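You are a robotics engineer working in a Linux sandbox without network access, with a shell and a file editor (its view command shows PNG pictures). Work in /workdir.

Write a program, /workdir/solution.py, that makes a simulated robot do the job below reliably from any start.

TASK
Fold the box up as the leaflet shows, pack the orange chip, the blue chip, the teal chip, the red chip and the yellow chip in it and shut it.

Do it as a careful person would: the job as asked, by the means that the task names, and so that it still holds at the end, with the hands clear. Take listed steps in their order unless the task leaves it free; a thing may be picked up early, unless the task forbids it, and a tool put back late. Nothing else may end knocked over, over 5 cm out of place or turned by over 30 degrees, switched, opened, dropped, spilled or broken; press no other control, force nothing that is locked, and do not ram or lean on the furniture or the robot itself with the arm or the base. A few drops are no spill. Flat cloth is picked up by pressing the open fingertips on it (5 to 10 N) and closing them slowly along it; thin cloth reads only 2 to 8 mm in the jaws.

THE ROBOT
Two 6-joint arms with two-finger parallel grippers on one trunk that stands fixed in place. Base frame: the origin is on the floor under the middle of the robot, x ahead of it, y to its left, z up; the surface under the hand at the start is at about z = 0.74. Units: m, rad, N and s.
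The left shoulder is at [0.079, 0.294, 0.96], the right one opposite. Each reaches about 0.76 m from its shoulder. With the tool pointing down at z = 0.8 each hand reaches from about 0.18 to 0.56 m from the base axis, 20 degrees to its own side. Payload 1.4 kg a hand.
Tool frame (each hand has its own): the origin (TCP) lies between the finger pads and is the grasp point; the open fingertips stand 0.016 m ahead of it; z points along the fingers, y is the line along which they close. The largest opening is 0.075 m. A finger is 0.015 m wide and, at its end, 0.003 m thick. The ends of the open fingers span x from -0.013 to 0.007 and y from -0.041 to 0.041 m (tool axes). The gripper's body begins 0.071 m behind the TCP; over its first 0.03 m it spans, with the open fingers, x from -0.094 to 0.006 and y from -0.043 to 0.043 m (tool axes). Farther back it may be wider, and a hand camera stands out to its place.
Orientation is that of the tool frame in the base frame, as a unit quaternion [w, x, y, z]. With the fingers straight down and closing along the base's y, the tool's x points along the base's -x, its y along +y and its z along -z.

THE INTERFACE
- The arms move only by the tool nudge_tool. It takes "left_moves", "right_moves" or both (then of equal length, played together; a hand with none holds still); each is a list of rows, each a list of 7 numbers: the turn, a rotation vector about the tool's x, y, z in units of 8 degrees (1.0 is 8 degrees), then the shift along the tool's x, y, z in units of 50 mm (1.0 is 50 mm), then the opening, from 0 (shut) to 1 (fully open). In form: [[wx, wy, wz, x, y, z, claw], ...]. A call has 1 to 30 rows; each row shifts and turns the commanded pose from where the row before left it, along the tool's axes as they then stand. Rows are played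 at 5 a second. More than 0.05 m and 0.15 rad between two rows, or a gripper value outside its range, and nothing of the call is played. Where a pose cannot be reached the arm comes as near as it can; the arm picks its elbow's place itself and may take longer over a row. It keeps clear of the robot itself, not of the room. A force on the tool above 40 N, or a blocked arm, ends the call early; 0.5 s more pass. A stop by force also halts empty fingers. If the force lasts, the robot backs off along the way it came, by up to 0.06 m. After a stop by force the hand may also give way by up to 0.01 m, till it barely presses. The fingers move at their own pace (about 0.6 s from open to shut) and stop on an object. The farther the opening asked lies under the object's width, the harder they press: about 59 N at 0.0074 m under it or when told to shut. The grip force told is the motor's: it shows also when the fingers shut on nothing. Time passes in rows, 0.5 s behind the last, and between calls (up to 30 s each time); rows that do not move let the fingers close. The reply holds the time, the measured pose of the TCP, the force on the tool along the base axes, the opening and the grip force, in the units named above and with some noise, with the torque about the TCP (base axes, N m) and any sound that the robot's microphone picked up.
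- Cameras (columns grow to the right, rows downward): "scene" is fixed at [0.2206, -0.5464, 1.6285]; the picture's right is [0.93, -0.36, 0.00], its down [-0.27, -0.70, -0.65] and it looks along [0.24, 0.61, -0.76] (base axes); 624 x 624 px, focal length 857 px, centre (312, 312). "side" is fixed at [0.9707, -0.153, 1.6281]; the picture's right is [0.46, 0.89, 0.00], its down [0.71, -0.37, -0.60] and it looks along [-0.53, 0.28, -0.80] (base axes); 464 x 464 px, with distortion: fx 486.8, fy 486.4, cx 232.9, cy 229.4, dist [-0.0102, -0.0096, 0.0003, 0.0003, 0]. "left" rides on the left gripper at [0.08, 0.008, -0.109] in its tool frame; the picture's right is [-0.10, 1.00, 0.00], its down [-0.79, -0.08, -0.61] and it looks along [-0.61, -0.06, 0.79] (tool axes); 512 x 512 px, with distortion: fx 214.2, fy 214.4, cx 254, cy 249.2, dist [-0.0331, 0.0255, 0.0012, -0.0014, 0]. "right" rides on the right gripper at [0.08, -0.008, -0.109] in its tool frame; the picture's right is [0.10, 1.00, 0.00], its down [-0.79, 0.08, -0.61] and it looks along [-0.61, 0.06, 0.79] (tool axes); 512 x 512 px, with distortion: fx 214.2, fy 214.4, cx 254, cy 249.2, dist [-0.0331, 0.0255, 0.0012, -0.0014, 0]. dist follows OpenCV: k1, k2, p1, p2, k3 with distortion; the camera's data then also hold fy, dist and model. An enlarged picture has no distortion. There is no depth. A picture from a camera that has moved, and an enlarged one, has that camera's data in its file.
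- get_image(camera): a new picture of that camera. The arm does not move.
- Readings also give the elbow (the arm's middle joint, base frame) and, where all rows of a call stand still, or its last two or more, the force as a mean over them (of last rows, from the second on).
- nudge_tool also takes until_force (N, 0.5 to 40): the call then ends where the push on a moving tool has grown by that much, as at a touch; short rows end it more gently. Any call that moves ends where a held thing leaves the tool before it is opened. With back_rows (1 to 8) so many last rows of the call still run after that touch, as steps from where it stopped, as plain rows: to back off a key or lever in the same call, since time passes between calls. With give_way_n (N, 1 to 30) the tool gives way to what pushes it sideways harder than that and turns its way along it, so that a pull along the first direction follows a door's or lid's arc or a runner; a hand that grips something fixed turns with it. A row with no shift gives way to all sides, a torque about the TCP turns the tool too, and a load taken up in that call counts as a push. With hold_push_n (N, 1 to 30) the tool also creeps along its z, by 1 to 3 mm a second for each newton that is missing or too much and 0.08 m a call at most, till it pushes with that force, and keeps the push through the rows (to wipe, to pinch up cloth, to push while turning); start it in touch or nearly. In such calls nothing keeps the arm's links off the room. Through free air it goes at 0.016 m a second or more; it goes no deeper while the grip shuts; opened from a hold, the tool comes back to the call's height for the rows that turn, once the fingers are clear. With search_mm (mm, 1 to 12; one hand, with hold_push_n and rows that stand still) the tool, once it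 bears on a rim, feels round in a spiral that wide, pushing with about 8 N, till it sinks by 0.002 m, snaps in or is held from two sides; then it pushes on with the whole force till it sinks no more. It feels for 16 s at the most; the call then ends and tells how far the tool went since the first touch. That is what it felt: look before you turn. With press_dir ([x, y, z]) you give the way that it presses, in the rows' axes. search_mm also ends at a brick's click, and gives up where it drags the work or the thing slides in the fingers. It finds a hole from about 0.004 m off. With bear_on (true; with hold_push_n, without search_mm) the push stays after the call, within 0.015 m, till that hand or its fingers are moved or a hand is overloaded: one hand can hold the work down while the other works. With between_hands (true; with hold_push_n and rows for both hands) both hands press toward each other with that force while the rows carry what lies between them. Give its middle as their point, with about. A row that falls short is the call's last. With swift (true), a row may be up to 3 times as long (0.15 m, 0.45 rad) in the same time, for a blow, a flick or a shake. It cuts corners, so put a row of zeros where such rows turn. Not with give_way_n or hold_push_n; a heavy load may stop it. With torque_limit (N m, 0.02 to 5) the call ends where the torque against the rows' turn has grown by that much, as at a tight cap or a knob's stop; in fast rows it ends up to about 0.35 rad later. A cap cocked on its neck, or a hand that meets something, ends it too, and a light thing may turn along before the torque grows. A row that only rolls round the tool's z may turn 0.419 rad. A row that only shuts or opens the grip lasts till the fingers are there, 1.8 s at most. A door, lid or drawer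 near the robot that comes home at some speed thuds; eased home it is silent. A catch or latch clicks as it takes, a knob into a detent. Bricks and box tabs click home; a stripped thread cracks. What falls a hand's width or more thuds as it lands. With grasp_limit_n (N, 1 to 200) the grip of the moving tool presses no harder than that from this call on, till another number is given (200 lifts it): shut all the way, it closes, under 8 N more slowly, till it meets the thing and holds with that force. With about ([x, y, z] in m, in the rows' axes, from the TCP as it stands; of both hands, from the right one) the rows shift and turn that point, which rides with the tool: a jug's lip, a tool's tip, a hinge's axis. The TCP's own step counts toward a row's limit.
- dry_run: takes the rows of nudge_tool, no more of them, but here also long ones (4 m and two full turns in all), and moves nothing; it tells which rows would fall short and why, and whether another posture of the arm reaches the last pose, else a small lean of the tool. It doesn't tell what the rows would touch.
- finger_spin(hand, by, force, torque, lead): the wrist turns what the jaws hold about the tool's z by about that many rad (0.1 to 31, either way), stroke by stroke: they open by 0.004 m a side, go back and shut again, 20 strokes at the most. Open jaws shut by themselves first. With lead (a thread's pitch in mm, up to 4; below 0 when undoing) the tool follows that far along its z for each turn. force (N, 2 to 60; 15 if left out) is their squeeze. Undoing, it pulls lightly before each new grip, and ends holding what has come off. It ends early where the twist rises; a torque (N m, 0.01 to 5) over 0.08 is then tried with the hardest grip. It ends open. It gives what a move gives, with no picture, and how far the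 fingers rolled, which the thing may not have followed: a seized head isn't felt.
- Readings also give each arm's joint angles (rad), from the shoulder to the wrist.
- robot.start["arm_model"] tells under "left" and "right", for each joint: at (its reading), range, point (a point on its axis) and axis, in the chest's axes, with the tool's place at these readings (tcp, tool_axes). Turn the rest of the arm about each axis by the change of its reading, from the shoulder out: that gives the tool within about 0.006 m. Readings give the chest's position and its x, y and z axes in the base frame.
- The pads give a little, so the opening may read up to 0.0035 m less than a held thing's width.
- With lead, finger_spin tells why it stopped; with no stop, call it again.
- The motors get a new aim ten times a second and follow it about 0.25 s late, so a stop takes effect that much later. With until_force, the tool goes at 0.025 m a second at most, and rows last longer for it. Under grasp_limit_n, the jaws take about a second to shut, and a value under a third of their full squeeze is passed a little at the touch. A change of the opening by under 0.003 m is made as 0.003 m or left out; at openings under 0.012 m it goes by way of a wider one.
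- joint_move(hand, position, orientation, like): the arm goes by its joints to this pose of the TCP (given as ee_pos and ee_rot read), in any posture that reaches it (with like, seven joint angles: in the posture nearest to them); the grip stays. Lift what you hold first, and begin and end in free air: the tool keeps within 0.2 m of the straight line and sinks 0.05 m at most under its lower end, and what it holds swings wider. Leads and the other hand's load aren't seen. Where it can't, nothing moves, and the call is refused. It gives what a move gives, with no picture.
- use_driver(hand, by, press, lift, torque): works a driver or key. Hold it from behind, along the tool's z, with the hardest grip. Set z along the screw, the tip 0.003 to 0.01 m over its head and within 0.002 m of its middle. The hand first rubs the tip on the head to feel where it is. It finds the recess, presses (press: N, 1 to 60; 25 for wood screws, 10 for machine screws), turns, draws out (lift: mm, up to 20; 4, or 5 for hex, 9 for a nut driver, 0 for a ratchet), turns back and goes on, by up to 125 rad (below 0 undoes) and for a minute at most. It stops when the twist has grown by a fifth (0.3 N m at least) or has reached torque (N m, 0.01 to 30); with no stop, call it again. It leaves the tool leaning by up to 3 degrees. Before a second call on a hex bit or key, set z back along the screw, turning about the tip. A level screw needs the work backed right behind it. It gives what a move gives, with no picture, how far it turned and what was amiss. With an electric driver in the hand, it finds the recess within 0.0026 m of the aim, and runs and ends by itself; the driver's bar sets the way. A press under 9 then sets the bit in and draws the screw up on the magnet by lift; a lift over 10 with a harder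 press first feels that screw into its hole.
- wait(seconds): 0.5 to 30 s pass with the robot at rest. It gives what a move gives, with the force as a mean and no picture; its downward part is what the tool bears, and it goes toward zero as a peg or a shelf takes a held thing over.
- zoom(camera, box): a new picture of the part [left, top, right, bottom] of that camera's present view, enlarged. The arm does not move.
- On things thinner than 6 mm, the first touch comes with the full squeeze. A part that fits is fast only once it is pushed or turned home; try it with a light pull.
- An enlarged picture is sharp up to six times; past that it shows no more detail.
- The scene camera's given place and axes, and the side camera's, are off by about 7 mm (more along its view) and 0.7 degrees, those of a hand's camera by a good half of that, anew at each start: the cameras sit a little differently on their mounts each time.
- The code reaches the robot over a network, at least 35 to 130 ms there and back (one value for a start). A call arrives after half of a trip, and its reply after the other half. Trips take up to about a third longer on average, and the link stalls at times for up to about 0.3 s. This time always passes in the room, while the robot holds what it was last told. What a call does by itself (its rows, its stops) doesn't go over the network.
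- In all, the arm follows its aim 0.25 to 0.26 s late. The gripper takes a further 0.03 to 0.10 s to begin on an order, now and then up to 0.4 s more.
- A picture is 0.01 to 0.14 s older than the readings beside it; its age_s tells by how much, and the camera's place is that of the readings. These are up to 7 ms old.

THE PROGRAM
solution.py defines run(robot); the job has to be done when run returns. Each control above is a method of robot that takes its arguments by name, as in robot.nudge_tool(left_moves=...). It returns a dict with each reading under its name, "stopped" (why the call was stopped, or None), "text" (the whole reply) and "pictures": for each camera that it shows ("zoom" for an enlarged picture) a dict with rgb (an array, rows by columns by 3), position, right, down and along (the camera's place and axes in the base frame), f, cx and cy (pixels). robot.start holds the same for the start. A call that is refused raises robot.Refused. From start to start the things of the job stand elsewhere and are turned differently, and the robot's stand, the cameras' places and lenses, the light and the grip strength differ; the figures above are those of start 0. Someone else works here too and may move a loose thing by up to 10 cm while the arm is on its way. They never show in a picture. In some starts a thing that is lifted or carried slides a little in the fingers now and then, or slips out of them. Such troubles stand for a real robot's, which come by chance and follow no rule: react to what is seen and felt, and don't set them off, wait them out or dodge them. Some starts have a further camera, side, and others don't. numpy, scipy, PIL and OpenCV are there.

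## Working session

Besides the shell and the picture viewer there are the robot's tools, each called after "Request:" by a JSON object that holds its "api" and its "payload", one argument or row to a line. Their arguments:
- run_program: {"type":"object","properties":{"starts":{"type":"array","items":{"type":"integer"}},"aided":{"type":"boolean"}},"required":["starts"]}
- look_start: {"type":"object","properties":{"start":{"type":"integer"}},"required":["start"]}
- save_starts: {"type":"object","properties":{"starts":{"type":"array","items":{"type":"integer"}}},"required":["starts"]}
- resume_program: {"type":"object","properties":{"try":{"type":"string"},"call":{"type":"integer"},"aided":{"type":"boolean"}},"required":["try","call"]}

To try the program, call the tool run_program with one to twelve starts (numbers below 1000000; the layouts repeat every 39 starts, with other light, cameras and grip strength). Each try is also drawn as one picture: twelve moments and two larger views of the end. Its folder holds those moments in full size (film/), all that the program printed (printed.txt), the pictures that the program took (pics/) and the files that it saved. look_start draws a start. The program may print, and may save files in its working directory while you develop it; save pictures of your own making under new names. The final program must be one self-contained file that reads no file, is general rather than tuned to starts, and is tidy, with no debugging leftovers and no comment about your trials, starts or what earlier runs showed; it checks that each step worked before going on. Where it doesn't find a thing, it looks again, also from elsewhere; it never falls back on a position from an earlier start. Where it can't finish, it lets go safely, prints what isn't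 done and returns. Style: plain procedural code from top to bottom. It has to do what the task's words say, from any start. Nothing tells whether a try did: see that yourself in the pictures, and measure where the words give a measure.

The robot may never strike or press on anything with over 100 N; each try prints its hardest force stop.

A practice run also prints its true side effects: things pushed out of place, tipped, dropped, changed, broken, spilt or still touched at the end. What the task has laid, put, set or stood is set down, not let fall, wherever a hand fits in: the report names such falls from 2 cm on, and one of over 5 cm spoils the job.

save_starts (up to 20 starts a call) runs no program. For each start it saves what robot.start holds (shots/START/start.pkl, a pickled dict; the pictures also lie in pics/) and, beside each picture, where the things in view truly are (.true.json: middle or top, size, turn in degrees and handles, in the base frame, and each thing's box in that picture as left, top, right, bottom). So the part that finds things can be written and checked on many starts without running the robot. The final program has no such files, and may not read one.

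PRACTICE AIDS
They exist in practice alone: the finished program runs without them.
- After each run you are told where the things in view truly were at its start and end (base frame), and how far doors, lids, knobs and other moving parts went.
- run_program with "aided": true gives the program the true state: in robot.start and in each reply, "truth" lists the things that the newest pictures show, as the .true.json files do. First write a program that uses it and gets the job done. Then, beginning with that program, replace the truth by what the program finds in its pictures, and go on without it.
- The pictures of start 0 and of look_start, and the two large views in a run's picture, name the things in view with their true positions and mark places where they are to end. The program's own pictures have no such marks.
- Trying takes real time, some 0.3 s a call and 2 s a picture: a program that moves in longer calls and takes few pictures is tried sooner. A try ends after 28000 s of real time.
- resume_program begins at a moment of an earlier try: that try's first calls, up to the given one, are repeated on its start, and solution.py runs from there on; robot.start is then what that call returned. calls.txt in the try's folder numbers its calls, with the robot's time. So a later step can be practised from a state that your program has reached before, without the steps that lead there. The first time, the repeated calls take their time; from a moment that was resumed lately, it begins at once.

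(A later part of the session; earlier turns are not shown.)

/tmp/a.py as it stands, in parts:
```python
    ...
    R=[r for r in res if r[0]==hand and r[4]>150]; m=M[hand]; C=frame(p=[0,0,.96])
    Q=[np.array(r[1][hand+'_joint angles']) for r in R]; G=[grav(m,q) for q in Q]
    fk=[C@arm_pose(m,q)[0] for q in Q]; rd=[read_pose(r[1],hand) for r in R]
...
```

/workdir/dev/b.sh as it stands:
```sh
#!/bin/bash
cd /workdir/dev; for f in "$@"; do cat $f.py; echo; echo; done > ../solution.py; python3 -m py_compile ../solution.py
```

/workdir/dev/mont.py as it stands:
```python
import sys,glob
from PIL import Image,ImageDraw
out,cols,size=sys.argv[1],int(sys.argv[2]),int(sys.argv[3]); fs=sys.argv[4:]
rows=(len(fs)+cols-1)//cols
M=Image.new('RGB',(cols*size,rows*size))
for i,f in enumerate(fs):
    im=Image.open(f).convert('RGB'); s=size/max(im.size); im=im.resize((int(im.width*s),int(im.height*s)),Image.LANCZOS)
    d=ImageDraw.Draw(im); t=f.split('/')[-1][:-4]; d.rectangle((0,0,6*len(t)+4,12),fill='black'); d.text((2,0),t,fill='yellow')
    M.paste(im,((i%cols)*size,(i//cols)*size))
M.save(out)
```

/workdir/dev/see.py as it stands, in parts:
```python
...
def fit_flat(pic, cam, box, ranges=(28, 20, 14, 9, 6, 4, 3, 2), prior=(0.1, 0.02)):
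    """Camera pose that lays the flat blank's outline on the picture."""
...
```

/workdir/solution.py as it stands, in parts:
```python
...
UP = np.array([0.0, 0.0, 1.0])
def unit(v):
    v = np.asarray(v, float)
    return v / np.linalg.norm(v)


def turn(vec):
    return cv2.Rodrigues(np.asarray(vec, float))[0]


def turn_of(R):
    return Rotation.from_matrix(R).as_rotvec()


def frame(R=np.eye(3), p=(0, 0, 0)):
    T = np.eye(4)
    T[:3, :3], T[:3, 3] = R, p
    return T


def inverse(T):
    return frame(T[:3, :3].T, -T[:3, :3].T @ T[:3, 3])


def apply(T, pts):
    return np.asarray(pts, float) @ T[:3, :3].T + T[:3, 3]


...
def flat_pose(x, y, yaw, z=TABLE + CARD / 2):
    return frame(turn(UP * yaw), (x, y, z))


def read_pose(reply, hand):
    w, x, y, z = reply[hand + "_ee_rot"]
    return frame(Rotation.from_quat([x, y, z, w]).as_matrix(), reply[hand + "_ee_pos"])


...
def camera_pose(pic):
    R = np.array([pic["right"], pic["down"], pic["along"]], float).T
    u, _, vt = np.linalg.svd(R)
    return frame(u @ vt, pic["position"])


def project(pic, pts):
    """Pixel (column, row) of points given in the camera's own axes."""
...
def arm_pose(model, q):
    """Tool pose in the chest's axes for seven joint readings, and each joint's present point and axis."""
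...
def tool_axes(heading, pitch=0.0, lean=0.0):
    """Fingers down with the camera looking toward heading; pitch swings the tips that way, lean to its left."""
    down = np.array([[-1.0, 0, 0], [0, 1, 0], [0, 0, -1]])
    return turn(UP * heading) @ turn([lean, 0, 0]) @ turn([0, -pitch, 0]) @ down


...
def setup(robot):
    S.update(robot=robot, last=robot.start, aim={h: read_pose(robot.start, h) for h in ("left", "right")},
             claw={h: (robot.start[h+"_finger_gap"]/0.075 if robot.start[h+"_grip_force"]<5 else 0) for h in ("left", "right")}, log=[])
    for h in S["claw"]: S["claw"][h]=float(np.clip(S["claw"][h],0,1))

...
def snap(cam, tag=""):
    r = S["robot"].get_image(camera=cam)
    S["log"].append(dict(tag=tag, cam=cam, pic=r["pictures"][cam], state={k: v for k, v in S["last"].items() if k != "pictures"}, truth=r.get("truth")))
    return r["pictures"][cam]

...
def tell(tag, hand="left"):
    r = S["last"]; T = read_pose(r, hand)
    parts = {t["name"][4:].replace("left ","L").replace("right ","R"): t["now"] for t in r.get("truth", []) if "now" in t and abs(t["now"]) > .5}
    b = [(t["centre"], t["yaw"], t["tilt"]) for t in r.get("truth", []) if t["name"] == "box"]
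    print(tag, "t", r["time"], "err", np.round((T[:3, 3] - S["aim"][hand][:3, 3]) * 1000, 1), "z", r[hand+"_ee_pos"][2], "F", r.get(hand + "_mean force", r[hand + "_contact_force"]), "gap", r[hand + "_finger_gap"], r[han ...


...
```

```bash
cd /workdir
cat > dev/mv.py <<'E'
import pickle, os
D = math.radians
S = {}
IDX = [0, 1, 3, 4, 5, 6]
CHEST = frame(p=(0, 0, 0.96))
SAG = np.radians([0, 0.04, 0.1, 0.6, 0.4, 0])
def log(*a):
    with open("log.txt", "a") as f: print(*a, file=f)

def setup(robot):
    n = os.getcwd().split("start")[-1]
    cal = pickle.load(open(f"/workdir/dev/cal{n}.pkl", "rb"))
    st = robot.start
    S.update(robot=robot, last=st, model=cal["model"], off=cal["off"], mount=cal["mount"], fixed=cal["fixed"], aim={h: read_pose(st, h) for h in ("left", "right")},
             claw={h: float(np.clip(st[h+"_finger_gap"]/0.075 if st[h+"_grip_force"]<5 else 0,0,1)) for h in ("left", "right")}, log=[])
    S["q"] = {h: np.array(st[h + "_joint angles"]) for h in S["aim"]}

def sag(model, q):
    T, J = arm_pose(model, q)
    masses = [(1.47, (J[1][0] + J[2][0]) / 2, 2), (0.98, (J[2][0] + J[3][0]) / 2, 3), (0.47, J[4][0], 4), (0.4, J[5][0], 5), (0.7, apply(T, [-.04, 0, -.1]), 6)]
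    g = np.zeros(6)
    for j, (p0, a) in enumerate(J):
        m = sum(w * (p - p0) for w, p, k in masses if j < k)
        g[j] = -9.81 * (a[0] * m[1] - a[1] * m[0])
    return SAG * g

def ik(hand, T, q):
    m, q = S["model"][hand], np.array(q, float); lo, hi = np.array(m["range"]).T
    for i in range(40):
        A, J = arm_pose(m, q); A = CHEST @ A
        e = np.r_[T[:3, 3] - A[:3, 3], 0.2 * turn_of(T[:3, :3] @ A[:3, :3].T)]
        if np.linalg.norm(e) < 1e-5: break
        Jm = np.array([np.r_[np.cross(a, A[:3, 3] - CHEST[:3, 3] - p), 0.2 * a] for p, a in J]).T
        d = np.linalg.solve(Jm.T @ Jm + 1e-5 * np.eye(6), Jm.T @ e)
        q[IDX] += d * min(1, 0.4 / (abs(d).max() + 1e-9)); q = np.clip(q, lo - .1, hi + .1)
    return q, np.linalg.norm(e)

def true_pose(hand, r=None):
    r = r or S["last"]; q = np.array(r[hand + "_joint angles"]); m = S["model"][hand]; q2 = q.copy(); q2[IDX] += S["off"][hand] + sag(m, q)
    return CHEST @ arm_pose(m, q2)[0] @ inverse(CHEST @ arm_pose(m, q)[0]) @ read_pose(r, hand)

def to_aim(hand, T):
    q, e = ik(hand, T, S["q"][hand]); m = S["model"][hand]; S["q"][hand] = q.copy()
    q[IDX] -= S["off"][hand] + sag(m, q); lo, hi = np.array(m["range"]).T
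    if e > .001 or (q < lo).any() or (q > hi).any(): log("  !! out of reach", hand, T[:3, 3].round(3), q.round(2), round(e, 4))
    return CHEST @ arm_pose(m, q)[0]

def rows_to(a, b, c0, c1, step, swing):
    w = turn_of(a[:3, :3].T @ b[:3, :3])
    n = max(1, math.ceil(np.linalg.norm(b[:3, 3] - a[:3, 3]) / step), math.ceil(np.linalg.norm(w) / swing))
    return [(frame(a[:3, :3] @ turn(w * k / n), a[:3, 3] + (b[:3, 3] - a[:3, 3]) * k / n), c0 + (c1 - c0) * k / n) for k in range(1, n + 1)]

def move(hand, poses, gap=None, step=0.03, swing=0.12, **kw):
    if isinstance(poses, np.ndarray): poses = [poses]
    claws = [g / .075 for g in gap] if isinstance(gap, (list, tuple, np.ndarray)) else [S["claw"][hand] if gap is None else gap / .075] * len(poses)
    path, a, c = [], S["aim"][hand], claws[0]
    for b, c1 in zip(poses, claws):
        b = to_aim(hand, b); b[:3, 3] += S.setdefault("bias", {}).get(hand, 0)
        path += rows_to(a, b, c, c1, step, swing); a, c = b, c1
    S.setdefault("goal", {})[hand] = poses[-1]
    for i in range(0, len(path), 30):
        rows, a = [], S["aim"][hand]
        for b, c in path[i:i + 30]:
            d = inverse(a) @ b
            rows.append([*map(float, turn_of(d[:3, :3]) / math.radians(8)), *map(float, d[:3, 3] / 0.05), float(np.clip(c,0,1))]); a = b
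        r = S["last"] = S["robot"].nudge_tool(**{hand + "_moves": rows}, **kw)
        S["aim"][hand], S["claw"][hand] = a, float(np.clip(c,0,1))
        if r["stopped"]:
            S["aim"][hand] = read_pose(r, hand); S["bias"][hand] = 0; break
    return r

def settle(hand, T, gap=None):
    """Go to T in free air and fold what is left of the error into the aim."""
    move(hand, [T] * 4, gap)
    A = true_pose(hand); E = T @ inverse(A)
    S["aim"][hand] = inverse(E) @ S["aim"][hand]
    return move(hand, [T] * 2, gap)

def snap(cam, tag=""):
    r = S["robot"].get_image(camera=cam)
    S["log"].append(dict(tag=tag, cam=cam, pic=r["pictures"][cam], state={k: v for k, v in S["last"].items() if k != "pictures"}, truth=r.get("truth")))
    return r["pictures"][cam]

def zoom_on(cam, P, half):
    p = S["fixed"][cam]
    c = apply(inverse(camera_pose(p)), P); u, v = project(p, c); h = max(p["f"] * half / c[2], 20); n = p["rgb"].shape[0]
    u, v = np.clip([u, v], h, n - h)
    return S["robot"].zoom(camera=cam, box=[int(u - h), int(v - h), int(u + h), int(v + h)])

def zoom_hand(hand, box=(130, 110, 380, 360)):
    return S["robot"].zoom(camera=hand, box=list(box))

def dump():
    pickle.dump(dict(log=S["log"], start=S["robot"].start), open("log.pkl", "wb"))

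def true_box(r):
    b = [t for t in r["truth"] if t["name"] == "box"][0]
    return flat_pose(*b["centre"][:2], math.radians(b["yaw"]))

def tell(tag, hand="left", r=None):
    T = true_pose(hand); r0 = S["last"]; r = r or r0
    parts = " ".join(f'{t["name"][4:].replace("left ","L").replace("right ","R").replace(" ","")}={t["now"]:.0f}' for t in r.get("truth", []) if "now" in t and abs(t["now"]) > .5)
    b = [f'box {t["centre"]} {t["yaw"]:.0f} tilt {t["tilt"]}' for t in r.get("truth", []) if t["name"] == "box"]
    G = S.get("goal", {}).get(hand, T)
    log(tag, f'{r0["time"]}s', "err", np.round((T[:3, 3] - G[:3, 3]) * 1000, 1), np.degrees(turn_of(T[:3,:3]@G[:3,:3].T)).round(0), "F", np.round(r0.get(hand + "_mean force", r0[hand + "_contact_force"]),0), "gap", round(r0[hand + "_finger_gap"]*1000,1), r0[hand+"_grip_force"], r0["stopped"] or "", parts, *b, *[l for l in r0["text"].split("\n") if "sound" in l or "hear" in l])
E
cat > dev/mkcal.py <<'E'
import sys
for f in 'base mv see dbg'.split(): exec(open(f'/workdir/dev/{f}.py').read())
from scipy.optimize import least_squares
run=sys.argv[1]; L=pickle.load(open(f'/workdir/runs/{run}/log.pkl','rb')); st=L['start']; B=true_box(st); S['model']=st['arm_model']
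cal=dict(model=st['arm_model'],off={},mount={},fixed={c:st['pictures'][c] for c in('scene','side')})
for hand in ('left','right'):
    m=st['arm_model'][hand]; M0=inverse(read_pose(st,hand))@camera_pose(st['pictures'][hand]); R=[]
    for e in L['log']:
        if e['cam']!=hand: continue
        c0=camera_pose(e['pic']); c,h,n=fit_flat(e['pic'],c0,B)
        if h>150: q=ik(hand,c0@inverse(M0),e['state'][hand+'_joint angles'])[0]; R.append((q,sag(m,q),c))
    def f(x):
        out=[]
        for q,g,c in R:
            q2=q.copy(); q2[IDX]+=x[:6]+g; T=CHEST@arm_pose(m,q2)[0]
            Tt=B@frame(turn(UP*x[14]),[x[12],x[13],0])@inverse(B)@c@inverse(frame(turn(x[6:9]),x[9:12])@M0)
            out.append(np.r_[np.degrees(turn_of(Tt[:3,:3]@T[:3,:3].T))*3,(Tt[:3,3]-T[:3,3])*1000])
        return np.r_[np.ravel(out),x[:6]/.05,x[6:9]/.01,x[9:12]/.004,x[12:14]/.0005,x[14]/.005]
    s=least_squares(f,np.zeros(15),loss='cauchy'); o=s.fun[:len(R)*6].reshape(-1,6)
    print(hand,'mad deg',np.median(abs(o[:,:3]),0)/3,'mm',np.median(abs(o[:,3:]),0),'off',np.degrees(s.x[:6]),'mnt',np.degrees(s.x[6:9]),s.x[9:12]*1000,s.x[12:]*1000)
    cal['off'][hand]=s.x[:6]; cal['mount'][hand]=frame(turn(s.x[6:9]),s.x[9:12])@M0
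pickle.dump(cal,open(f'/workdir/dev/cal{run.split("start")[-1]}.pkl','wb'))
E
python3 dev/mkcal.py 006_start12; python3 dev/mkcal.py 006_start37
cat > dev/e2.py <<'E'
TIP = 0.016
def jaws(B, heading, a, b):
    """Tool pose and gap that put the two fingertips' inner faces at a and b (box frame)."""
    a, b = apply(B, a), apply(B, b); y = unit(b - a); R0 = B[:3, :3] @ tool_axes(heading)
    y = y * np.sign(y @ R0[:, 1]); x = unit(R0[:, 0] - y * (y @ R0[:, 0])); R = np.c_[x, y, np.cross(x, y)]
    return frame(R, (a + b) / 2 - R[:, 2] * TIP), np.linalg.norm(b - a)

def run(robot):
    setup(robot); B = true_box(robot.start); h = "left"
    move("right", frame(tool_axes(0), (0.3, -0.3, 0.95)))
    hd = D(-90)
    def at(ri, zi, ro, zo): return jaws(B, hd, (-.0965 - ri, 0, zi), (-.0965 - ro, 0, zo))
    T, g = at(-.02, .0015 + .012, .053, -.0015 + .012)
    move(h, frame(T[:3, :3], T[:3, 3] + [0, 0, .08]), g); settle(h, T, g); tell("above"); zoom_hand(h)
    for dz in (.006, .002, 0, -.002, -.004, -.008, -.012):
        T, g = at(-.02, .0015 + dz, .053, -.0015 + dz); move(h, [T] * 3, g); tell(f"dz {dz}")
    zoom_hand(h); zoom_on("scene", T[:3, 3], .07)
    dz = -.012
    for ro in (.047, .043, .040):
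        T, g = at(-.02, .0015 + dz, ro, -.0015 + dz); move(h, [T] * 3, g); tell(f"ro {ro}")
    zoom_hand(h)
    for th in (5, 10, 20, 30, 45, 60):
        T, g = at(-.02, .0015 + dz, .038 * math.cos(D(th)), -.0015 + dz + .045 * math.sin(D(th))); move(h, [T] * 2, g, step=.003, swing=.04); tell(f"th {th}")
        if th in (10, 30, 60): zoom_hand(h); zoom_on("scene", T[:3, 3], .07)
    move(h, [T] * 3, .075); tell("open"); move(h, frame(T[:3, :3], T[:3, 3] + [0, 0, .08])); tell("up")
E
dev/b.sh base mv e2
```

```text
left mad deg [0.14 0.11 0.13] mm [0.45 0.37 0.66] off [-0.51 -0.53 -0.23 -1.92 -2.59 -2.44] mnt [ 0.02 -0.08  0.07] [ 0.79 -1.08 -2.94] [ 3.32 -3.43  0.5 ]
right mad deg [0.08 0.05 0.17] mm [0.56 0.63 0.61] off [ 0.66 -0.08 -0.25 -1.27  2.57  0.08] mnt [-0.37 -0.17 -0.03] [-3.97  3.5  -0.02] [-0.02 -3.04  9.63]
left mad deg [0.3  0.21 0.12] mm [0.47 0.86 1.17] off [-0.14 -0.4   0.    1.56  1.2  -2.78] mnt [-0.08 -0.21  0.05] [-2.37  0.28  1.23] [-7.68 -0.03 10.73]
right mad deg [0.12 0.14 0.18] mm [0.41 0.5  0.49] off [-0.32 -0.3  -0.05 -1.32 -1.15  1.21] mnt [-0.37  0.07  0.02] [1.95 1.58 1.5 ] [ 0.08  3.12 12.39]
```

Request:
{"api": "run_program", "payload": {
  "starts": [12],
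  "aided": true
}}

```text
start 12: the program ran to its end; ended at 34 s after 32 calls; force stops 0; side effects: none; picture: runs/007_start12/film.png
truly, at the start (base frame, m): box middle [0.392, 0.09, 0.741], turned 3.0 degrees; orange chip middle [0.257, -0.189, 0.757], turned -89.0 degrees; box inside top [0.392, 0.092, 0.743], turned 3.0 degrees; blue chip middle [0.297, -0.281, 0.757], turned -94.0 degrees; teal chip middle [0.345, -0.193, 0.757], turned -92.0 degrees; red chip middle [0.385, -0.284, 0.757], turned -88.0 degrees; yellow chip middle [0.433, -0.196, 0.757], turned -95.0 degrees; chip board middle [0.343, -0.238, 0.744], turned -92.0 degrees; box left front ear middle [0.278, -0.011, 0.741], turned to -0.0 degrees (shut 90.0, open 0.0); box left side middle [0.273, 0.083, 0.741], turned to 0.0 degrees (shut 90.0, open 0.0); box front wall middle [0.397, -0.002, 0.741], turned to -0.0 degrees (shut 90.0, open 0.0); box wall top middle [0.398, -0.028, 0.741], turned to -0.0 degrees (shut 90.0, open 0.0); box inner wall middle [0.4, -0.053, 0.741], turned to 0.0 degrees (shut 90.0, open 0.0); box left back ear middle [0.268, 0.174, 0.741], turned to 0.0 degrees (shut 90.0, open 0.0); yellow cloth middle [0.461, -0.409, 0.757], its own corners [[0.449, -0.427, 0.754], [0.337, -0.405, 0.749], [0.501, -0.349, 0.741], [0.576, -0.455, 0.741]], 28% lying open; box back wall middle [0.386, 0.182, 0.741], turned to -0.0 degrees (shut 90.0, open 0.0)
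truly, at the end (base frame, m): box middle [0.387, 0.091, 0.741], turned 3.0 degrees; orange chip middle [0.257, -0.189, 0.757], turned -89.0 degrees; box inside top [0.386, 0.092, 0.743], turned 3.0 degrees; blue chip middle [0.297, -0.281, 0.757], turned -94.0 degrees; teal chip middle [0.345, -0.193, 0.757], turned -92.0 degrees; red chip middle [0.385, -0.284, 0.757], turned -88.0 degrees; yellow chip middle [0.433, -0.196, 0.757], turned -95.0 degrees; box left side middle [0.268, 0.084, 0.746], turned to 11.1 degrees (shut 90.0, open 0.0); box left back ear middle [0.263, 0.175, 0.746], turned to 0.3 degrees (shut 90.0, open 0.0); box left front ear middle [0.274, -0.01, 0.746], turned to 0.0 degrees (shut 90.0, open 0.0); box back wall middle [0.381, 0.182, 0.742], turned to 0.0 degrees (shut 90.0, open 0.0); box front wall middle [0.392, -0.001, 0.742], turned to 0.0 degrees (shut 90.0, open 0.0); box wall top middle [0.393, -0.027, 0.742], turned to -0.0 degrees (shut 90.0, open 0.0); box inner wall middle [0.395, -0.052, 0.742], turned to -0.0 degrees (shut 90.0, open 0.0); box left lid wing middle [0.268, 0.265, 0.742], turned to 0.0 degrees (shut 90.0, open 0.0); box lid middle [0.376, 0.269, 0.742], turned to -0.0 degrees (shut 90.0, open 0.0)
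truly, parts that move: box left front ear turns from 90 (shut) to 0 (open) degrees: -0 at the start, -0 to -0 on the way, 0 at the end; box left side turns from 90 (shut) to 0 (open) degrees: 0 at the start, 0 to 30.9 on the way, 11.1 at the end; box front wall turns from 90 (shut) to 0 (open) degrees: -0 at the start, -0 to -0 on the way, 0 at the end; box wall top turns from 90 (shut) to 0 (open) degrees: -0 at the start, -0 to -0 on the way, -0 at the end; box inner wall turns from 90 (shut) to 0 (open) degrees: 0 at the start, 0 to 0 on the way, -0 at the end; box left back ear turns from 90 (shut) to 0 (open) degrees: 0 at the start, 0 to 0.3 on the way, 0.3 at the end; box back wall turns from 90 (shut) to 0 (open) degrees: -0 at the start, -0 to 0.2 on the way, 0 at the end; box left lid wing turns from 90 (shut) to 0 (open) degrees: 0 at the start, 0 to 0 on the way, 0 at the end
```

```bash
cd /workdir; cat > dev/v.sh <<'E'
#!/bin/bash
# v.sh [cols size] : log + montage of newest run
d=$(ls -d /workdir/runs/* | tail -1); echo $d; cat $d/log.txt 2>/dev/null | cut -c1-230; tail -5 $d/printed.txt
python3 /workdir/dev/mont.py /tmp/m.png ${1:-4} ${2:-400} $(ls $d/pics/*.png | grep -v '/000_')
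E
chmod +x dev/v.sh; dev/v.sh 5 380
```

```text
/workdir/runs/007_start12
above 7.2s err [-0.4  0.5 -0.3] [0. 0. 0.] F [-1.  2.  2.] gap 75.0 0.1   box [0.392, 0.09, 0.741] 3 tilt 0
dz 0.006 8.6s err [ 0.2 -0.1  0.2] [0. 0. 0.] F [-0.  0.  1.] gap 75.0 0.0   box [0.392, 0.09, 0.741] 3 tilt 0
dz 0.002 9.8s err [-0.  -0.5  0. ] [0. 0. 0.] F [-0.  0.  2.] gap 75.0 0.0   box [0.392, 0.09, 0.741] 3 tilt 0
dz 0 11.1s err [-0.6  0.9  0.2] [0. 0. 0.] F [-0.  0.  2.] gap 75.0 0.1   box [0.392, 0.09, 0.741] 3 tilt 0
dz -0.002 12.3s err [-0.3  1.3  1.7] [0. 0. 0.] F [-2.  2.  8.] gap 75.0 0.0   box [0.392, 0.09, 0.741] 3 tilt 0
dz -0.004 13.5s err [-0.4  1.5  3.5] [1. 0. 0.] F [-3.  0. 14.] gap 75.0 0.0   box [0.392, 0.09, 0.741] 3 tilt 0
dz -0.008 14.8s err [-0.2  1.9  6.8] [1. 0. 0.] F [-1. -1. 24.] gap 75.0 0.1   box [0.392, 0.09, 0.741] 3 tilt 0
dz -0.012 16.1s err [-2.1  4.3  8.4] [1. 1. 0.] F [-2. -2. 30.] gap 75.0 0.0   box [0.392, 0.09, 0.741] 3 tilt 0
ro 0.047 17.6s err [-4.3  4.   8.3] [2. 1. 0.] F [-5. -4. 30.] gap 68.3 6.3   box [0.389, 0.09, 0.741] 3 tilt 0
ro 0.043 18.9s err [-4.5  3.7  8.4] [2. 1. 0.] F [-7. -4. 30.] gap 63.8 3.2   box [0.387, 0.09, 0.741] 3 tilt 0
ro 0.04 20.1s err [-5.2  3.5  8.9] [2. 1. 0.] F [-6. -3. 30.] gap 60.9 6.1   box [0.387, 0.09, 0.741] 3 tilt 0
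th 5 21.5s err [-5.1  3.   9.1] [2. 1. 0.] F [-8. -5. 29.] gap 59.2 7.4  Lside=5 box [0.387, 0.09, 0.741] 3 tilt 0
th 10 22.7s err [-4.6  2.7 10. ] [2. 0. 0.] F [-8. -5. 28.] gap 59.0 6.8  Lside=10 box [0.387, 0.09, 0.741] 3 tilt 0
th 20 24.7s err [-4.2  2.4 10.4] [2. 1. 0.] F [-3. -4. 25.] gap 58.4 3.1  Lside=20 box [0.387, 0.09, 0.741] 3 tilt 0
th 30 26.3s err [-4.   2.1 10.7] [1. 1. 0.] F [-1. -2. 21.] gap 56.9 8.2  Lside=31 box [0.387, 0.09, 0.741] 3 tilt 0
th 45 28.6s err [-4.4  1.5 11.3] [2. 1. 1.] F [ 1. -1. 15.] gap 54.8 0.1  Lside=11 box [0.387, 0.09, 0.741] 3 tilt 0
th 60 30.7s err [-4.7  0.8 12.6] [2. 1. 1.] F [ 0. -0. 11.] gap 54.8 0.1  Lside=11 box [0.387, 0.09, 0.741] 3 tilt 0
open 32.4s err [-10.1   0.4  19.4] [2. 4. 2.] F [ 1. -2. 14.] gap 74.1 0.1  Lside=11 box [0.386, 0.09, 0.741] 3 tilt 0
  !! out of reach left [0.307 0.086 0.841] [ 0.62  1.02  0.    1.1   1.68  1.18 -1.01] 0.0053
up 33.5s err [ -3.5   0.6 -55.7] [ 1. -0.  1.] F [ 4. -3. -2.] gap 75.0 0.1  Lside=11 box [0.387, 0.091, 0.741] 3 tilt 0
```

View /tmp/m.png

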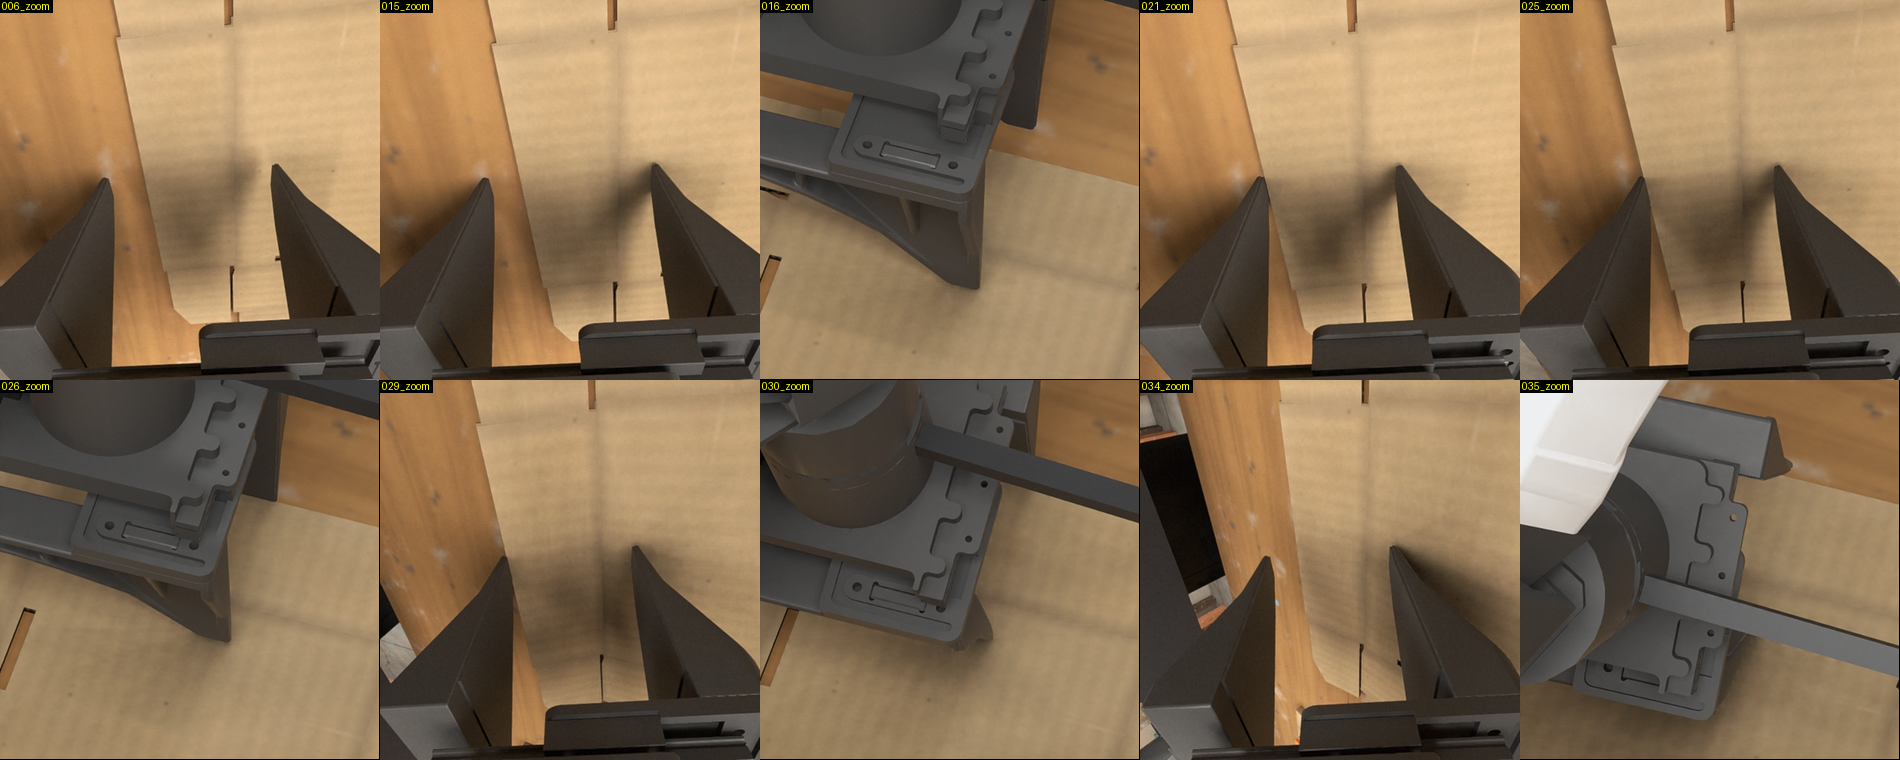

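```bash
cd /workdir
cat > dev/e2.py <<'E'
TIP = 0.016
def jaws(B, heading, a, b):
    a, b = apply(B, a), apply(B, b); y = unit(b - a); R0 = B[:3, :3] @ tool_axes(heading)
    y = y * np.sign(y @ R0[:, 1]); x = unit(R0[:, 0] - y * (y @ R0[:, 0])); R = np.c_[x, y, np.cross(x, y)]
    return frame(R, (a + b) / 2 - R[:, 2] * TIP), np.linalg.norm(b - a)
def lifted(T, dz): return frame(T[:3, :3], T[:3, 3] + [0, 0, dz])
def back(T, d): return T @ frame(p=(0, 0, -d))

def side(robot, s, h="left"):
    B = true_box(S["last"]); hd = D(-90)
    def at(ri, zi, ro, zo): return jaws(B, hd, (s * (.0965 + ri), 0, zi), (s * (.0965 + ro), 0, zo))
    T, g = at(-.024, .0015 + .012, .050, -.0015 + .012)
    move(h, lifted(T, .06), g); settle(h, T, g)
    dz = -.003
    T, g = at(-.024, .0015 + dz, .050, -.0015 + dz); move(h, [T] * 3, g); tell(f"down")
    T, g = at(-.021, .0015 + dz, .045, -.0015 + dz); move(h, [T] * 3, g); tell(f"closed")
    for th in (10, 20, 30, 40, 50):
        T, g = at(-.021 + th * .0002, .0015 + dz, .045 * math.cos(D(th)), -.0015 + dz + .045 * math.sin(D(th))); move(h, [T] * 2, g, step=.003, swing=.05); tell(f"th {th}")
    zoom_hand(h)
    move(h, [lifted(T, .005)], g + .01); move(h, lifted(T, .04), .07); tell("up"); B = true_box(S["last"])
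    def fork(th, r=.008):
        return jaws(B, hd, *[(s * (.0965 + r * math.cos(D(th)) - e * math.sin(D(th))), 0, r * math.sin(D(th)) + e * math.cos(D(th))) for e in (.001, -.001)])[0]
    move(h, lifted(fork(60, .02), .04), .04); settle(h, fork(60, .018), .04); tell("straddle"); zoom_hand(h)
    move(h, [fork(60, .016), fork(60, .012), fork(60, .01), fork(60, .01)], [.03, .02, .01, .0035]); tell("closed"); zoom_hand(h)
    for th in ((90, 115) if s < 0 else (112,)):
        a0 = 60 if th in (90, 112) else 90
        move(h, [fork(a, .01) for a in np.linspace(a0, th, 7)] + [fork(th, .01)] * 2, .0035); tell(f"fork {th}"); zoom_hand(h)
        move(h, [fork(th - 20, .015)] * 3, .04); tell("released")
        if th == 90:
            S["last"] = robot.wait(seconds=10); tell("10 s")
            move(h, [fork(80, .01)] * 3, .0035)
    move(h, back(fork(th - 20), .07)); tell("out")

def run(robot):
    setup(robot)
    move("right", frame(tool_axes(0), (0.3, -0.3, 0.95)))
    side(robot, -1); side(robot, 1)
    S["last"] = robot.wait(seconds=20); tell("20 s"); zoom_on("scene", true_box(S["last"])[:3, 3], .2)
E
dev/b.sh base mv e2
```

```text
(no output)
```

Request:
{"api": "run_program", "payload": {
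  "starts": [12],
  "aided": true
}}

```text
start 12: the program ran to its end; ended at 101 s after 54 calls; force stops 0; side effects: none; picture: runs/008_start12/film.png
truly, at the start (base frame, m): box middle [0.392, 0.09, 0.741], turned 3.0 degrees; orange chip middle [0.257, -0.189, 0.757], turned -89.0 degrees; box inside top [0.392, 0.092, 0.743], turned 3.0 degrees; blue chip middle [0.297, -0.281, 0.757], turned -94.0 degrees; teal chip middle [0.345, -0.193, 0.757], turned -92.0 degrees; red chip middle [0.385, -0.284, 0.757], turned -88.0 degrees; yellow chip middle [0.433, -0.196, 0.757], turned -95.0 degrees; chip board middle [0.343, -0.238, 0.744], turned -92.0 degrees; box left front ear middle [0.278, -0.011, 0.741], turned to -0.0 degrees (shut 90.0, open 0.0); box left side middle [0.273, 0.083, 0.741], turned to 0.0 degrees (shut 90.0, open 0.0); box front wall middle [0.397, -0.002, 0.741], turned to -0.0 degrees (shut 90.0, open 0.0); box wall top middle [0.398, -0.028, 0.741], turned to -0.0 degrees (shut 90.0, open 0.0); box inner wall middle [0.4, -0.053, 0.741], turned to 0.0 degrees (shut 90.0, open 0.0); box left back ear middle [0.268, 0.174, 0.741], turned to 0.0 degrees (shut 90.0, open 0.0); yellow cloth middle [0.461, -0.409, 0.757], its own corners [[0.449, -0.427, 0.754], [0.337, -0.405, 0.749], [0.501, -0.349, 0.741], [0.576, -0.455, 0.741]], 28% lying open; box back wall middle [0.386, 0.182, 0.741], turned to -0.0 degrees (shut 90.0, open 0.0)
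truly, at the end (base frame, m): box middle [0.379, 0.089, 0.741], turned 3.0 degrees; orange chip middle [0.257, -0.189, 0.757], turned -89.0 degrees; box inside top [0.379, 0.091, 0.743], turned 3.0 degrees; blue chip middle [0.297, -0.281, 0.757], turned -94.0 degrees; teal chip middle [0.345, -0.193, 0.757], turned -92.0 degrees; red chip middle [0.385, -0.284, 0.757], turned -88.0 degrees; yellow chip middle [0.433, -0.196, 0.757], turned -95.0 degrees; box right side middle [0.498, 0.094, 0.742], turned to 0.1 degrees (shut 90.0, open 0.0); box right back ear middle [0.494, 0.185, 0.742], turned to 0.4 degrees (shut 90.0, open 0.0); box right front ear middle [0.502, 0.0, 0.742], turned to 0.2 degrees (shut 90.0, open 0.0); box back wall middle [0.375, 0.181, 0.742], turned to 0.0 degrees (shut 90.0, open 0.0); box front wall middle [0.383, -0.003, 0.742], turned to 0.2 degrees (shut 90.0, open 0.0); box wall top middle [0.384, -0.029, 0.742], turned to 0.0 degrees (shut 90.0, open 0.0); box right lid wing middle [0.479, 0.275, 0.742], turned to 0.0 degrees (shut 90.0, open 0.0); box inner wall middle [0.385, -0.054, 0.742], turned to 0.0 degrees (shut 90.0, open 0.0); box lid middle [0.371, 0.267, 0.742], turned to -0.0 degrees (shut 90.0, open 0.0)
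truly, parts that move: box left front ear turns from 90 (shut) to 0 (open) degrees: -0 at the start, -0 to -0 on the way, 0 at the end; box left side turns from 90 (shut) to 0 (open) degrees: 0 at the start, 0 to 0.1 on the way, 0.1 at the end; box front wall turns from 90 (shut) to 0 (open) degrees: -0 at the start, -0 to 0.2 on the way, 0.2 at the end; box wall top turns from 90 (shut) to 0 (open) degrees: -0 at the start, -0 to -0 on the way, 0 at the end; box inner wall turns from 90 (shut) to 0 (open) degrees: 0 at the start, 0 to 0 on the way, 0 at the end; box left back ear turns from 90 (shut) to 0 (open) degrees: 0 at the start, 0 to 0.1 on the way, 0.1 at the end; box back wall turns from 90 (shut) to 0 (open) degrees: -0 at the start, -0 to 0.1 on the way, 0 at the end; box left lid wing turns from 90 (shut) to 0 (open) degrees: 0 at the start, 0 to 0 on the way, 0 at the end
```

```bash
cd /workdir; dev/v.sh 5 380
```

```text
/workdir/runs/008_start12
down 8.4s err [-0.7  2.6  2.8] [ 1.  0. -0.] F [-1. -0.  9.] gap 74.8 0.1   box [0.392, 0.09, 0.741] 3 tilt 0
closed 9.7s err [-0.9  3.   2.8] [ 1.  0. -0.] F [-0. -2. 12.] gap 66.1 0.9   box [0.389, 0.09, 0.741] 3 tilt 0
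th 10 11.1s err [0.5 2.3 2.2] [ 1. -1.  0.] F [-3.  2.  6.] gap 63.0 0.1   box [0.388, 0.09, 0.741] 3 tilt 0
th 20 12.6s err [1.2 2.4 2.4] [ 1. -1.  0.] F [-2.  2.  6.] gap 59.8 0.0   box [0.388, 0.09, 0.741] 3 tilt 0
th 30 14.0s err [2.1 2.4 2.5] [ 1. -1.  0.] F [-2.  1.  6.] gap 56.7 0.1   box [0.387, 0.089, 0.741] 3 tilt 0
th 40 15.6s err [2.6 2.3 3. ] [ 1. -1.  0.] F [-0.  0.  8.] gap 53.6 0.0   box [0.386, 0.089, 0.741] 3 tilt 0
th 50 17.3s err [2.9 2.  3.3] [ 1. -1. -0.] F [0. 2. 6.] gap 50.4 0.0   box [0.385, 0.089, 0.741] 3 tilt 0
up 19.3s err [ 1.1 -1.3 -5. ] [ 0. -1.  0.] F [ 0. -0. -3.] gap 70.1 0.1   box [0.385, 0.089, 0.741] 3 tilt 0
straddle 24.8s err [ 0.4 -1.2 -0.7] [-0. -0. -0.] F [-0.  1.  1.] gap 40.1 0.0   box [0.385, 0.089, 0.741] 3 tilt 0
closed 26.9s err [ 0.2 -0.4 -1. ] [-0. -0.  0.] F [-1.  2.  2.] gap 3.6 0.1   box [0.385, 0.089, 0.741] 3 tilt 0
fork 90 29.5s err [3.2 0.8 0.8] [ 0. -1.  1.] F [-2.  2.  1.] gap 3.6 0.0   box [0.385, 0.089, 0.741] 3 tilt 0
released 31.2s err [-1.1  1.3 -1.9] [ 0.  0. -0.] F [ 1. -2. -2.] gap 39.5 0.0   box [0.385, 0.089, 0.741] 3 tilt 0
10 s 41.9s err [-0.8  1.3 -1.5] [ 0.  0. -0.] F [ 1. -2. -2.] gap 39.5 0.1   box [0.385, 0.089, 0.741] 3 tilt 0
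fork 115 46.0s err [3.8 0.6 0. ] [ 0. -1.  0.] F [-3.  2.  1.] gap 2.9 0.0   box [0.385, 0.089, 0.741] 3 tilt 0
released 48.0s err [-0.8  0.6 -0.8] [0. 0. 0.] F [ 2. -2. -1.] gap 39.9 0.0   box [0.385, 0.09, 0.742] 3 tilt 0
out 49.2s err [ 2.2 -4.2 -2.9] [-0. -1.  0.] F [ 0. -0. -2.] gap 39.9 0.1   box [0.385, 0.09, 0.742] 3 tilt 0
down 55.4s err [0.6 0.9 4.1] [1. 0. 0.] F [ 0. -1.  6.] gap 73.7 0.1   box [0.385, 0.09, 0.742] 3 tilt 0
closed 56.6s err [3.6 0.8 3.5] [ 1. -1.  0.] F [ 4. -3.  8.] gap 65.7 0.2   box [0.384, 0.09, 0.742] 2 tilt 0
th 10 58.1s err [3.4 0.3 2. ] [ 0. -0. -1.] F [ 5. -3.  6.] gap 62.6 0.1   box [0.384, 0.09, 0.741] 2 tilt 0
th 20 59.5s err [2.  1.3 2.3] [ 1. -0. -1.] F [ 3. -3.  7.] gap 59.4 0.0   box [0.384, 0.09, 0.741] 2 tilt 0
th 30 61.0s err [1.2 1.4 2. ] [ 1.  1. -1.] F [ 1. -3.  9.] gap 56.5 0.1   box [0.385, 0.09, 0.741] 3 tilt 0
th 40 62.6s err [0.2 1.7 2.3] [ 1.  0. -1.] F [-3. -2. 10.] gap 53.3 0.1   box [0.386, 0.09, 0.741] 3 tilt 0
th 50 64.3s err [2.8 2.3 3.2] [ 1. -1. -0.] F [-2. -2.  7.] gap 50.2 0.0   box [0.391, 0.09, 0.741] 3 tilt 0
up 66.8s err [ 4.5  0.2 -2.6] [ 0. -1. -1.] F [ 0.  0. -2.] gap 69.9 0.0   box [0.391, 0.09, 0.741] 3 tilt 0
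  !! out of reach left [0.505 0.096 0.813] [ 0.44  1.31  0.    0.5   1.49  1.38 -1.1 ] 0.078
  !! out of reach left [0.504 0.096 0.771] [ 0.44  1.39  0.    0.5   1.49  1.38 -1.1 ] 0.0639
  !! out of reach left [0.504 0.096 0.771] [ 0.44  1.39  0.    0.5   1.49  1.38 -1.1 ] 0.0639
  !! out of reach left [0.504 0.096 0.771] [ 0.44  1.39  0.    0.5   1.49  1.38 -1.1 ] 0.0639
  !! out of reach left [0.504 0.096 0.771] [ 0.44  1.39  0.    0.5   1.49  1.38 -1.1 ] 0.0639
  !! out of reach left [0.504 0.096 0.771] [ 0.44  1.39  0.    0.5   1.49  1.38 -1.1 ] 0.0639
  !! out of reach left [0.504 0.096 0.771] [ 0.44  1.39  0.    0.5   1.49  1.38 -1.1 ] 0.0639
straddle 71.8s err [-15.   10.6 -10.4] [ -6. -16.  -0.] F [ 1.  1. 15.] gap 39.9 0.1   box [0.391, 0.09, 0.741] 3 tilt 0
  !! out of reach left [0.503 0.096 0.769] [ 0.44  1.39  0.    0.5   1.49  1.38 -1.1 ] 0.0631
  !! out of reach left [0.501 0.096 0.766] [ 0.44  1.4   0.    0.5   1.49  1.38 -1.1 ] 0.0616
  !! out of reach left [0.5   0.096 0.764] [ 0.44  1.4   0.    0.5   1.49  1.38 -1.1 ] 0.0608
  !! out of reach left [0.5   0.096 0.764] [ 0.44  1.4   0.    0.5   1.49  1.38 -1.1 ] 0.0608
closed 73.5s err [-5.1  9.8 -8.5] [ -6. -17.  -1.] F [ 4. -1. 19.] gap 3.2 1.2   box [0.383, 0.091, 0.741] 3 tilt 0
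  !! out of reach left [0.5   0.096 0.764] [ 0.44  1.4   0.    0.5   1.49  1.38 -1.1 ] 0.0608
  !! out of reach left [0.497 0.096 0.766] [ 0.47  1.38  0.    0.5   1.49  1.44 -1.05] 0.0344
  !! out of reach left [0.493 0.095 0.767] [ 0.49  1.36  0.    0.5   1.48  1.5  -1.  ] 0.0089
fork 112 76.9s err [-1.3  0.6 -2.9] [ 1.  1. -1.] F [ 1. -1.  1.] gap 2.9 0.1   box [0.38, 0.089, 0.742] 3 tilt 0
released 78.7s err [3.9 0.5 1.3] [ 1. -1.  0.] F [-3.  2.  1.] gap 39.9 0.1   box [0.379, 0.089, 0.741] 3 tilt 0
out 80.1s err [ 2.5  0.6 -4.4] [ 1. -1.  0.] F [-0.  0. -2.] gap 39.9 0.2   box [0.379, 0.089, 0.741] 3 tilt 0
20 s 100.7s err [ 1.6  0.5 -2.7] [ 1. -0. -0.] F [ 3. -1. -1.] gap 39.9 0.2   box [0.379, 0.089, 0.741] 3 tilt 0
```

View /tmp/m.png

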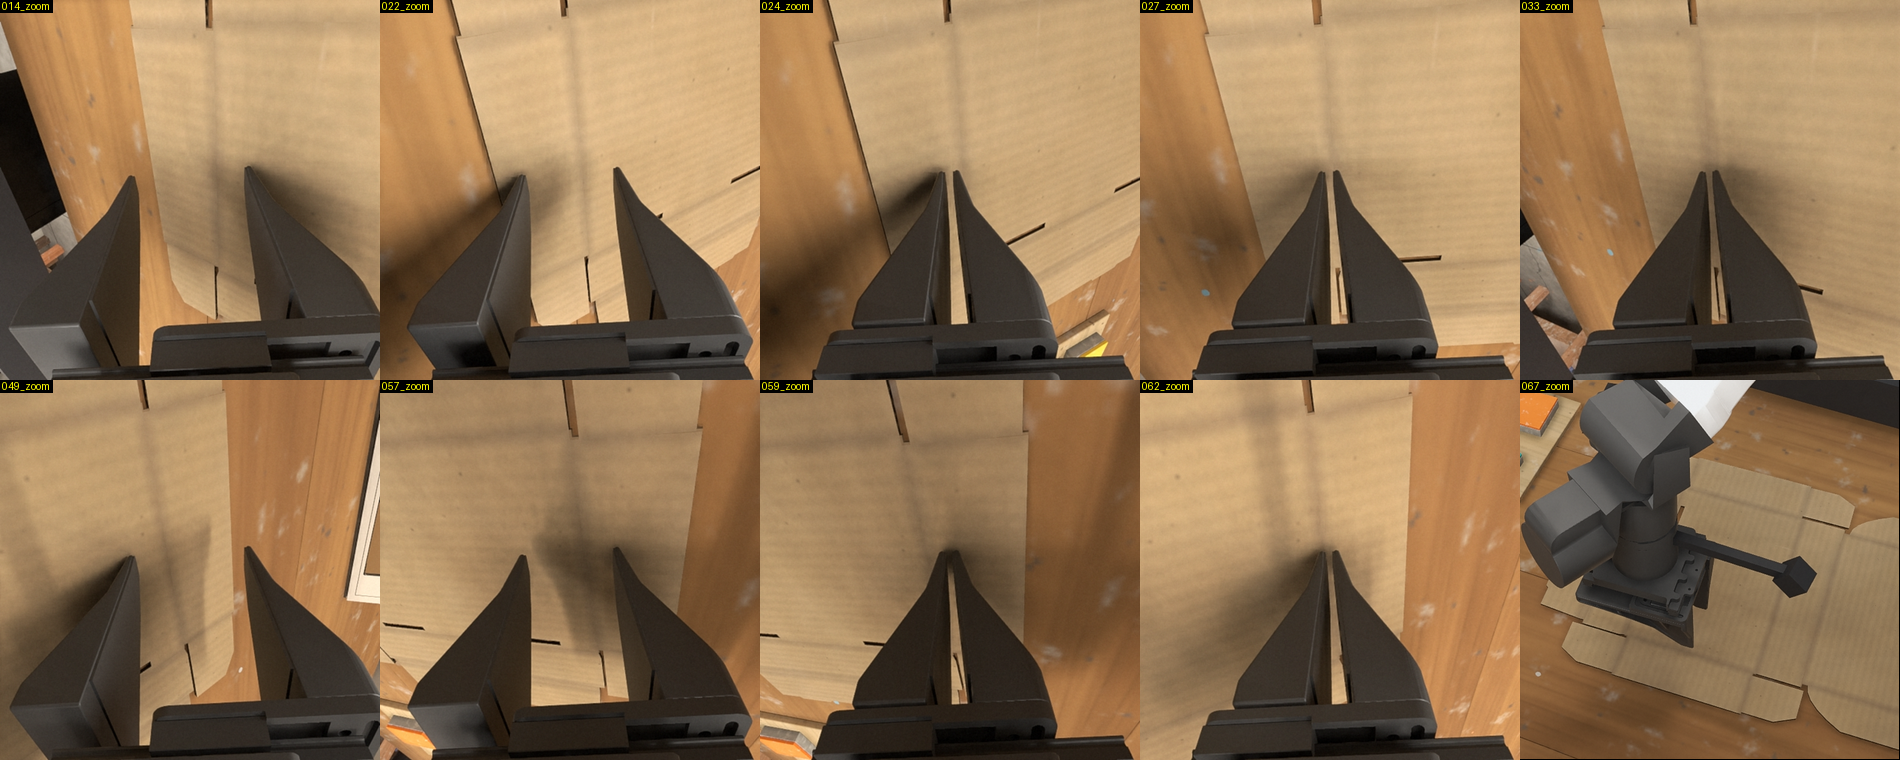

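```bash
cd /workdir; cat > /tmp/a.py <<'E'
for f in 'base mv see dbg'.split(): exec(open(f'/workdir/dev/{f}.py').read())
cal=pickle.load(open('dev/cal12.pkl','rb')); S['model']=cal['model']; m=S['model']['left']; lo,hi=np.array(m['range']).T
for z in (.76,.82,.9):
  for hd in (0,90):
    print('z',z,'roll',hd,': min radial pitch (tips toward shoulder <0) by radius')
    out=[]
    for r in np.arange(.15,.71,.05):
        ok=[]
        for p in range(-80,91,5):
            T=frame(turn([0,-D(p),0])@tool_axes(D(hd)),(.06+r,.3,z)); q,e=ik('left',T,[0,.7,0,1.3,.3,1.57,0 ])
            if e<1e-3 and (q>=lo).all() and (q<=hi).all(): ok.append(p)
        out.append(f'{r:.2f}:{ok[0]}..{ok[-1]}' if ok else f'{r:.2f}:-')
    print('  ',' '.join(out))
E
python3 /tmp/a.py
python3 - <<'E'
s=open('/workdir/dev/e2.py').read()
a=s.index('    T, g = at(-.021, .0015 + dz'); b=s.index('    zoom_hand(h)\n    move(h, [lifted')
s=s[:a]+'''    T, g = at(-.024, .0015 + dz, .045, -.0015 + dz); move(h, [T] * 6, 0, grasp_limit_n=5); tell(f"closed")
    for th in (10, 20, 30, 40, 50):
        T, g = at(-.024, .0015 + dz, .045 * math.cos(D(th)), -.0015 + dz + .045 * math.sin(D(th))); move(h, [T] * 2, 0, step=.003, swing=.05); tell(f"th {th}")
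    g = S["last"][h + "_finger_gap"]
'''+s[b:]
s=s.replace('side(robot, -1); side(robot, 1)','side(robot, -1)')
open('/workdir/dev/e2.py','w').write(s)
E
dev/b.sh base mv e2
```

```text
z 0.76 roll 0 : min radial pitch (tips toward shoulder <0) by radius
   0.15:-75..20 0.20:-60..30 0.25:-50..45 0.30:-40..55 0.35:-30..60 0.40:-20..65 0.45:-10..70 0.50:5..75 0.55:15..85 0.60:30..90 0.65:40..90 0.70:55..90
z 0.76 roll 90 : min radial pitch (tips toward shoulder <0) by radius
   0.15:-70..90 0.20:-60..25 0.25:-50..35 0.30:-45..50 0.35:-35..55 0.40:-25..60 0.45:-15..65 0.50:-5..75 0.55:5..80 0.60:20..90 0.65:30..90 0.70:45..90
z 0.82 roll 0 : min radial pitch (tips toward shoulder <0) by radius
   0.15:-65..35 0.20:-55..40 0.25:-45..50 0.30:-35..60 0.35:-25..70 0.40:-15..75 0.45:-5..75 0.50:5..80 0.55:20..90 0.60:30..90 0.65:40..90 0.70:55..90
z 0.82 roll 90 : min radial pitch (tips toward shoulder <0) by radius
   0.15:-65..90 0.20:-55..30 0.25:-45..40 0.30:-35..55 0.35:-30..65 0.40:-20..65 0.45:-10..75 0.50:-5..80 0.55:10..85 0.60:20..90 0.65:30..90 0.70:45..90
z 0.9 roll 0 : min radial pitch (tips toward shoulder <0) by radius
   0.15:-50..50 0.20:-40..60 0.25:-30..65 0.30:-20..70 0.35:-15..80 0.40:-5..85 0.45:0..85 0.50:10..90 0.55:25..90 0.60:35..90 0.65:45..90 0.70:60..90
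z 0.9 roll 90 : min radial pitch (tips toward shoulder <0) by radius
   0.15:-45..90 0.20:-35..50 0.25:-30..55 0.30:-25..60 0.35:-20..75 0.40:-10..75 0.45:-5..80 0.50:5..85 0.55:15..90 0.60:25..90 0.65:35..90 0.70:50..90
```

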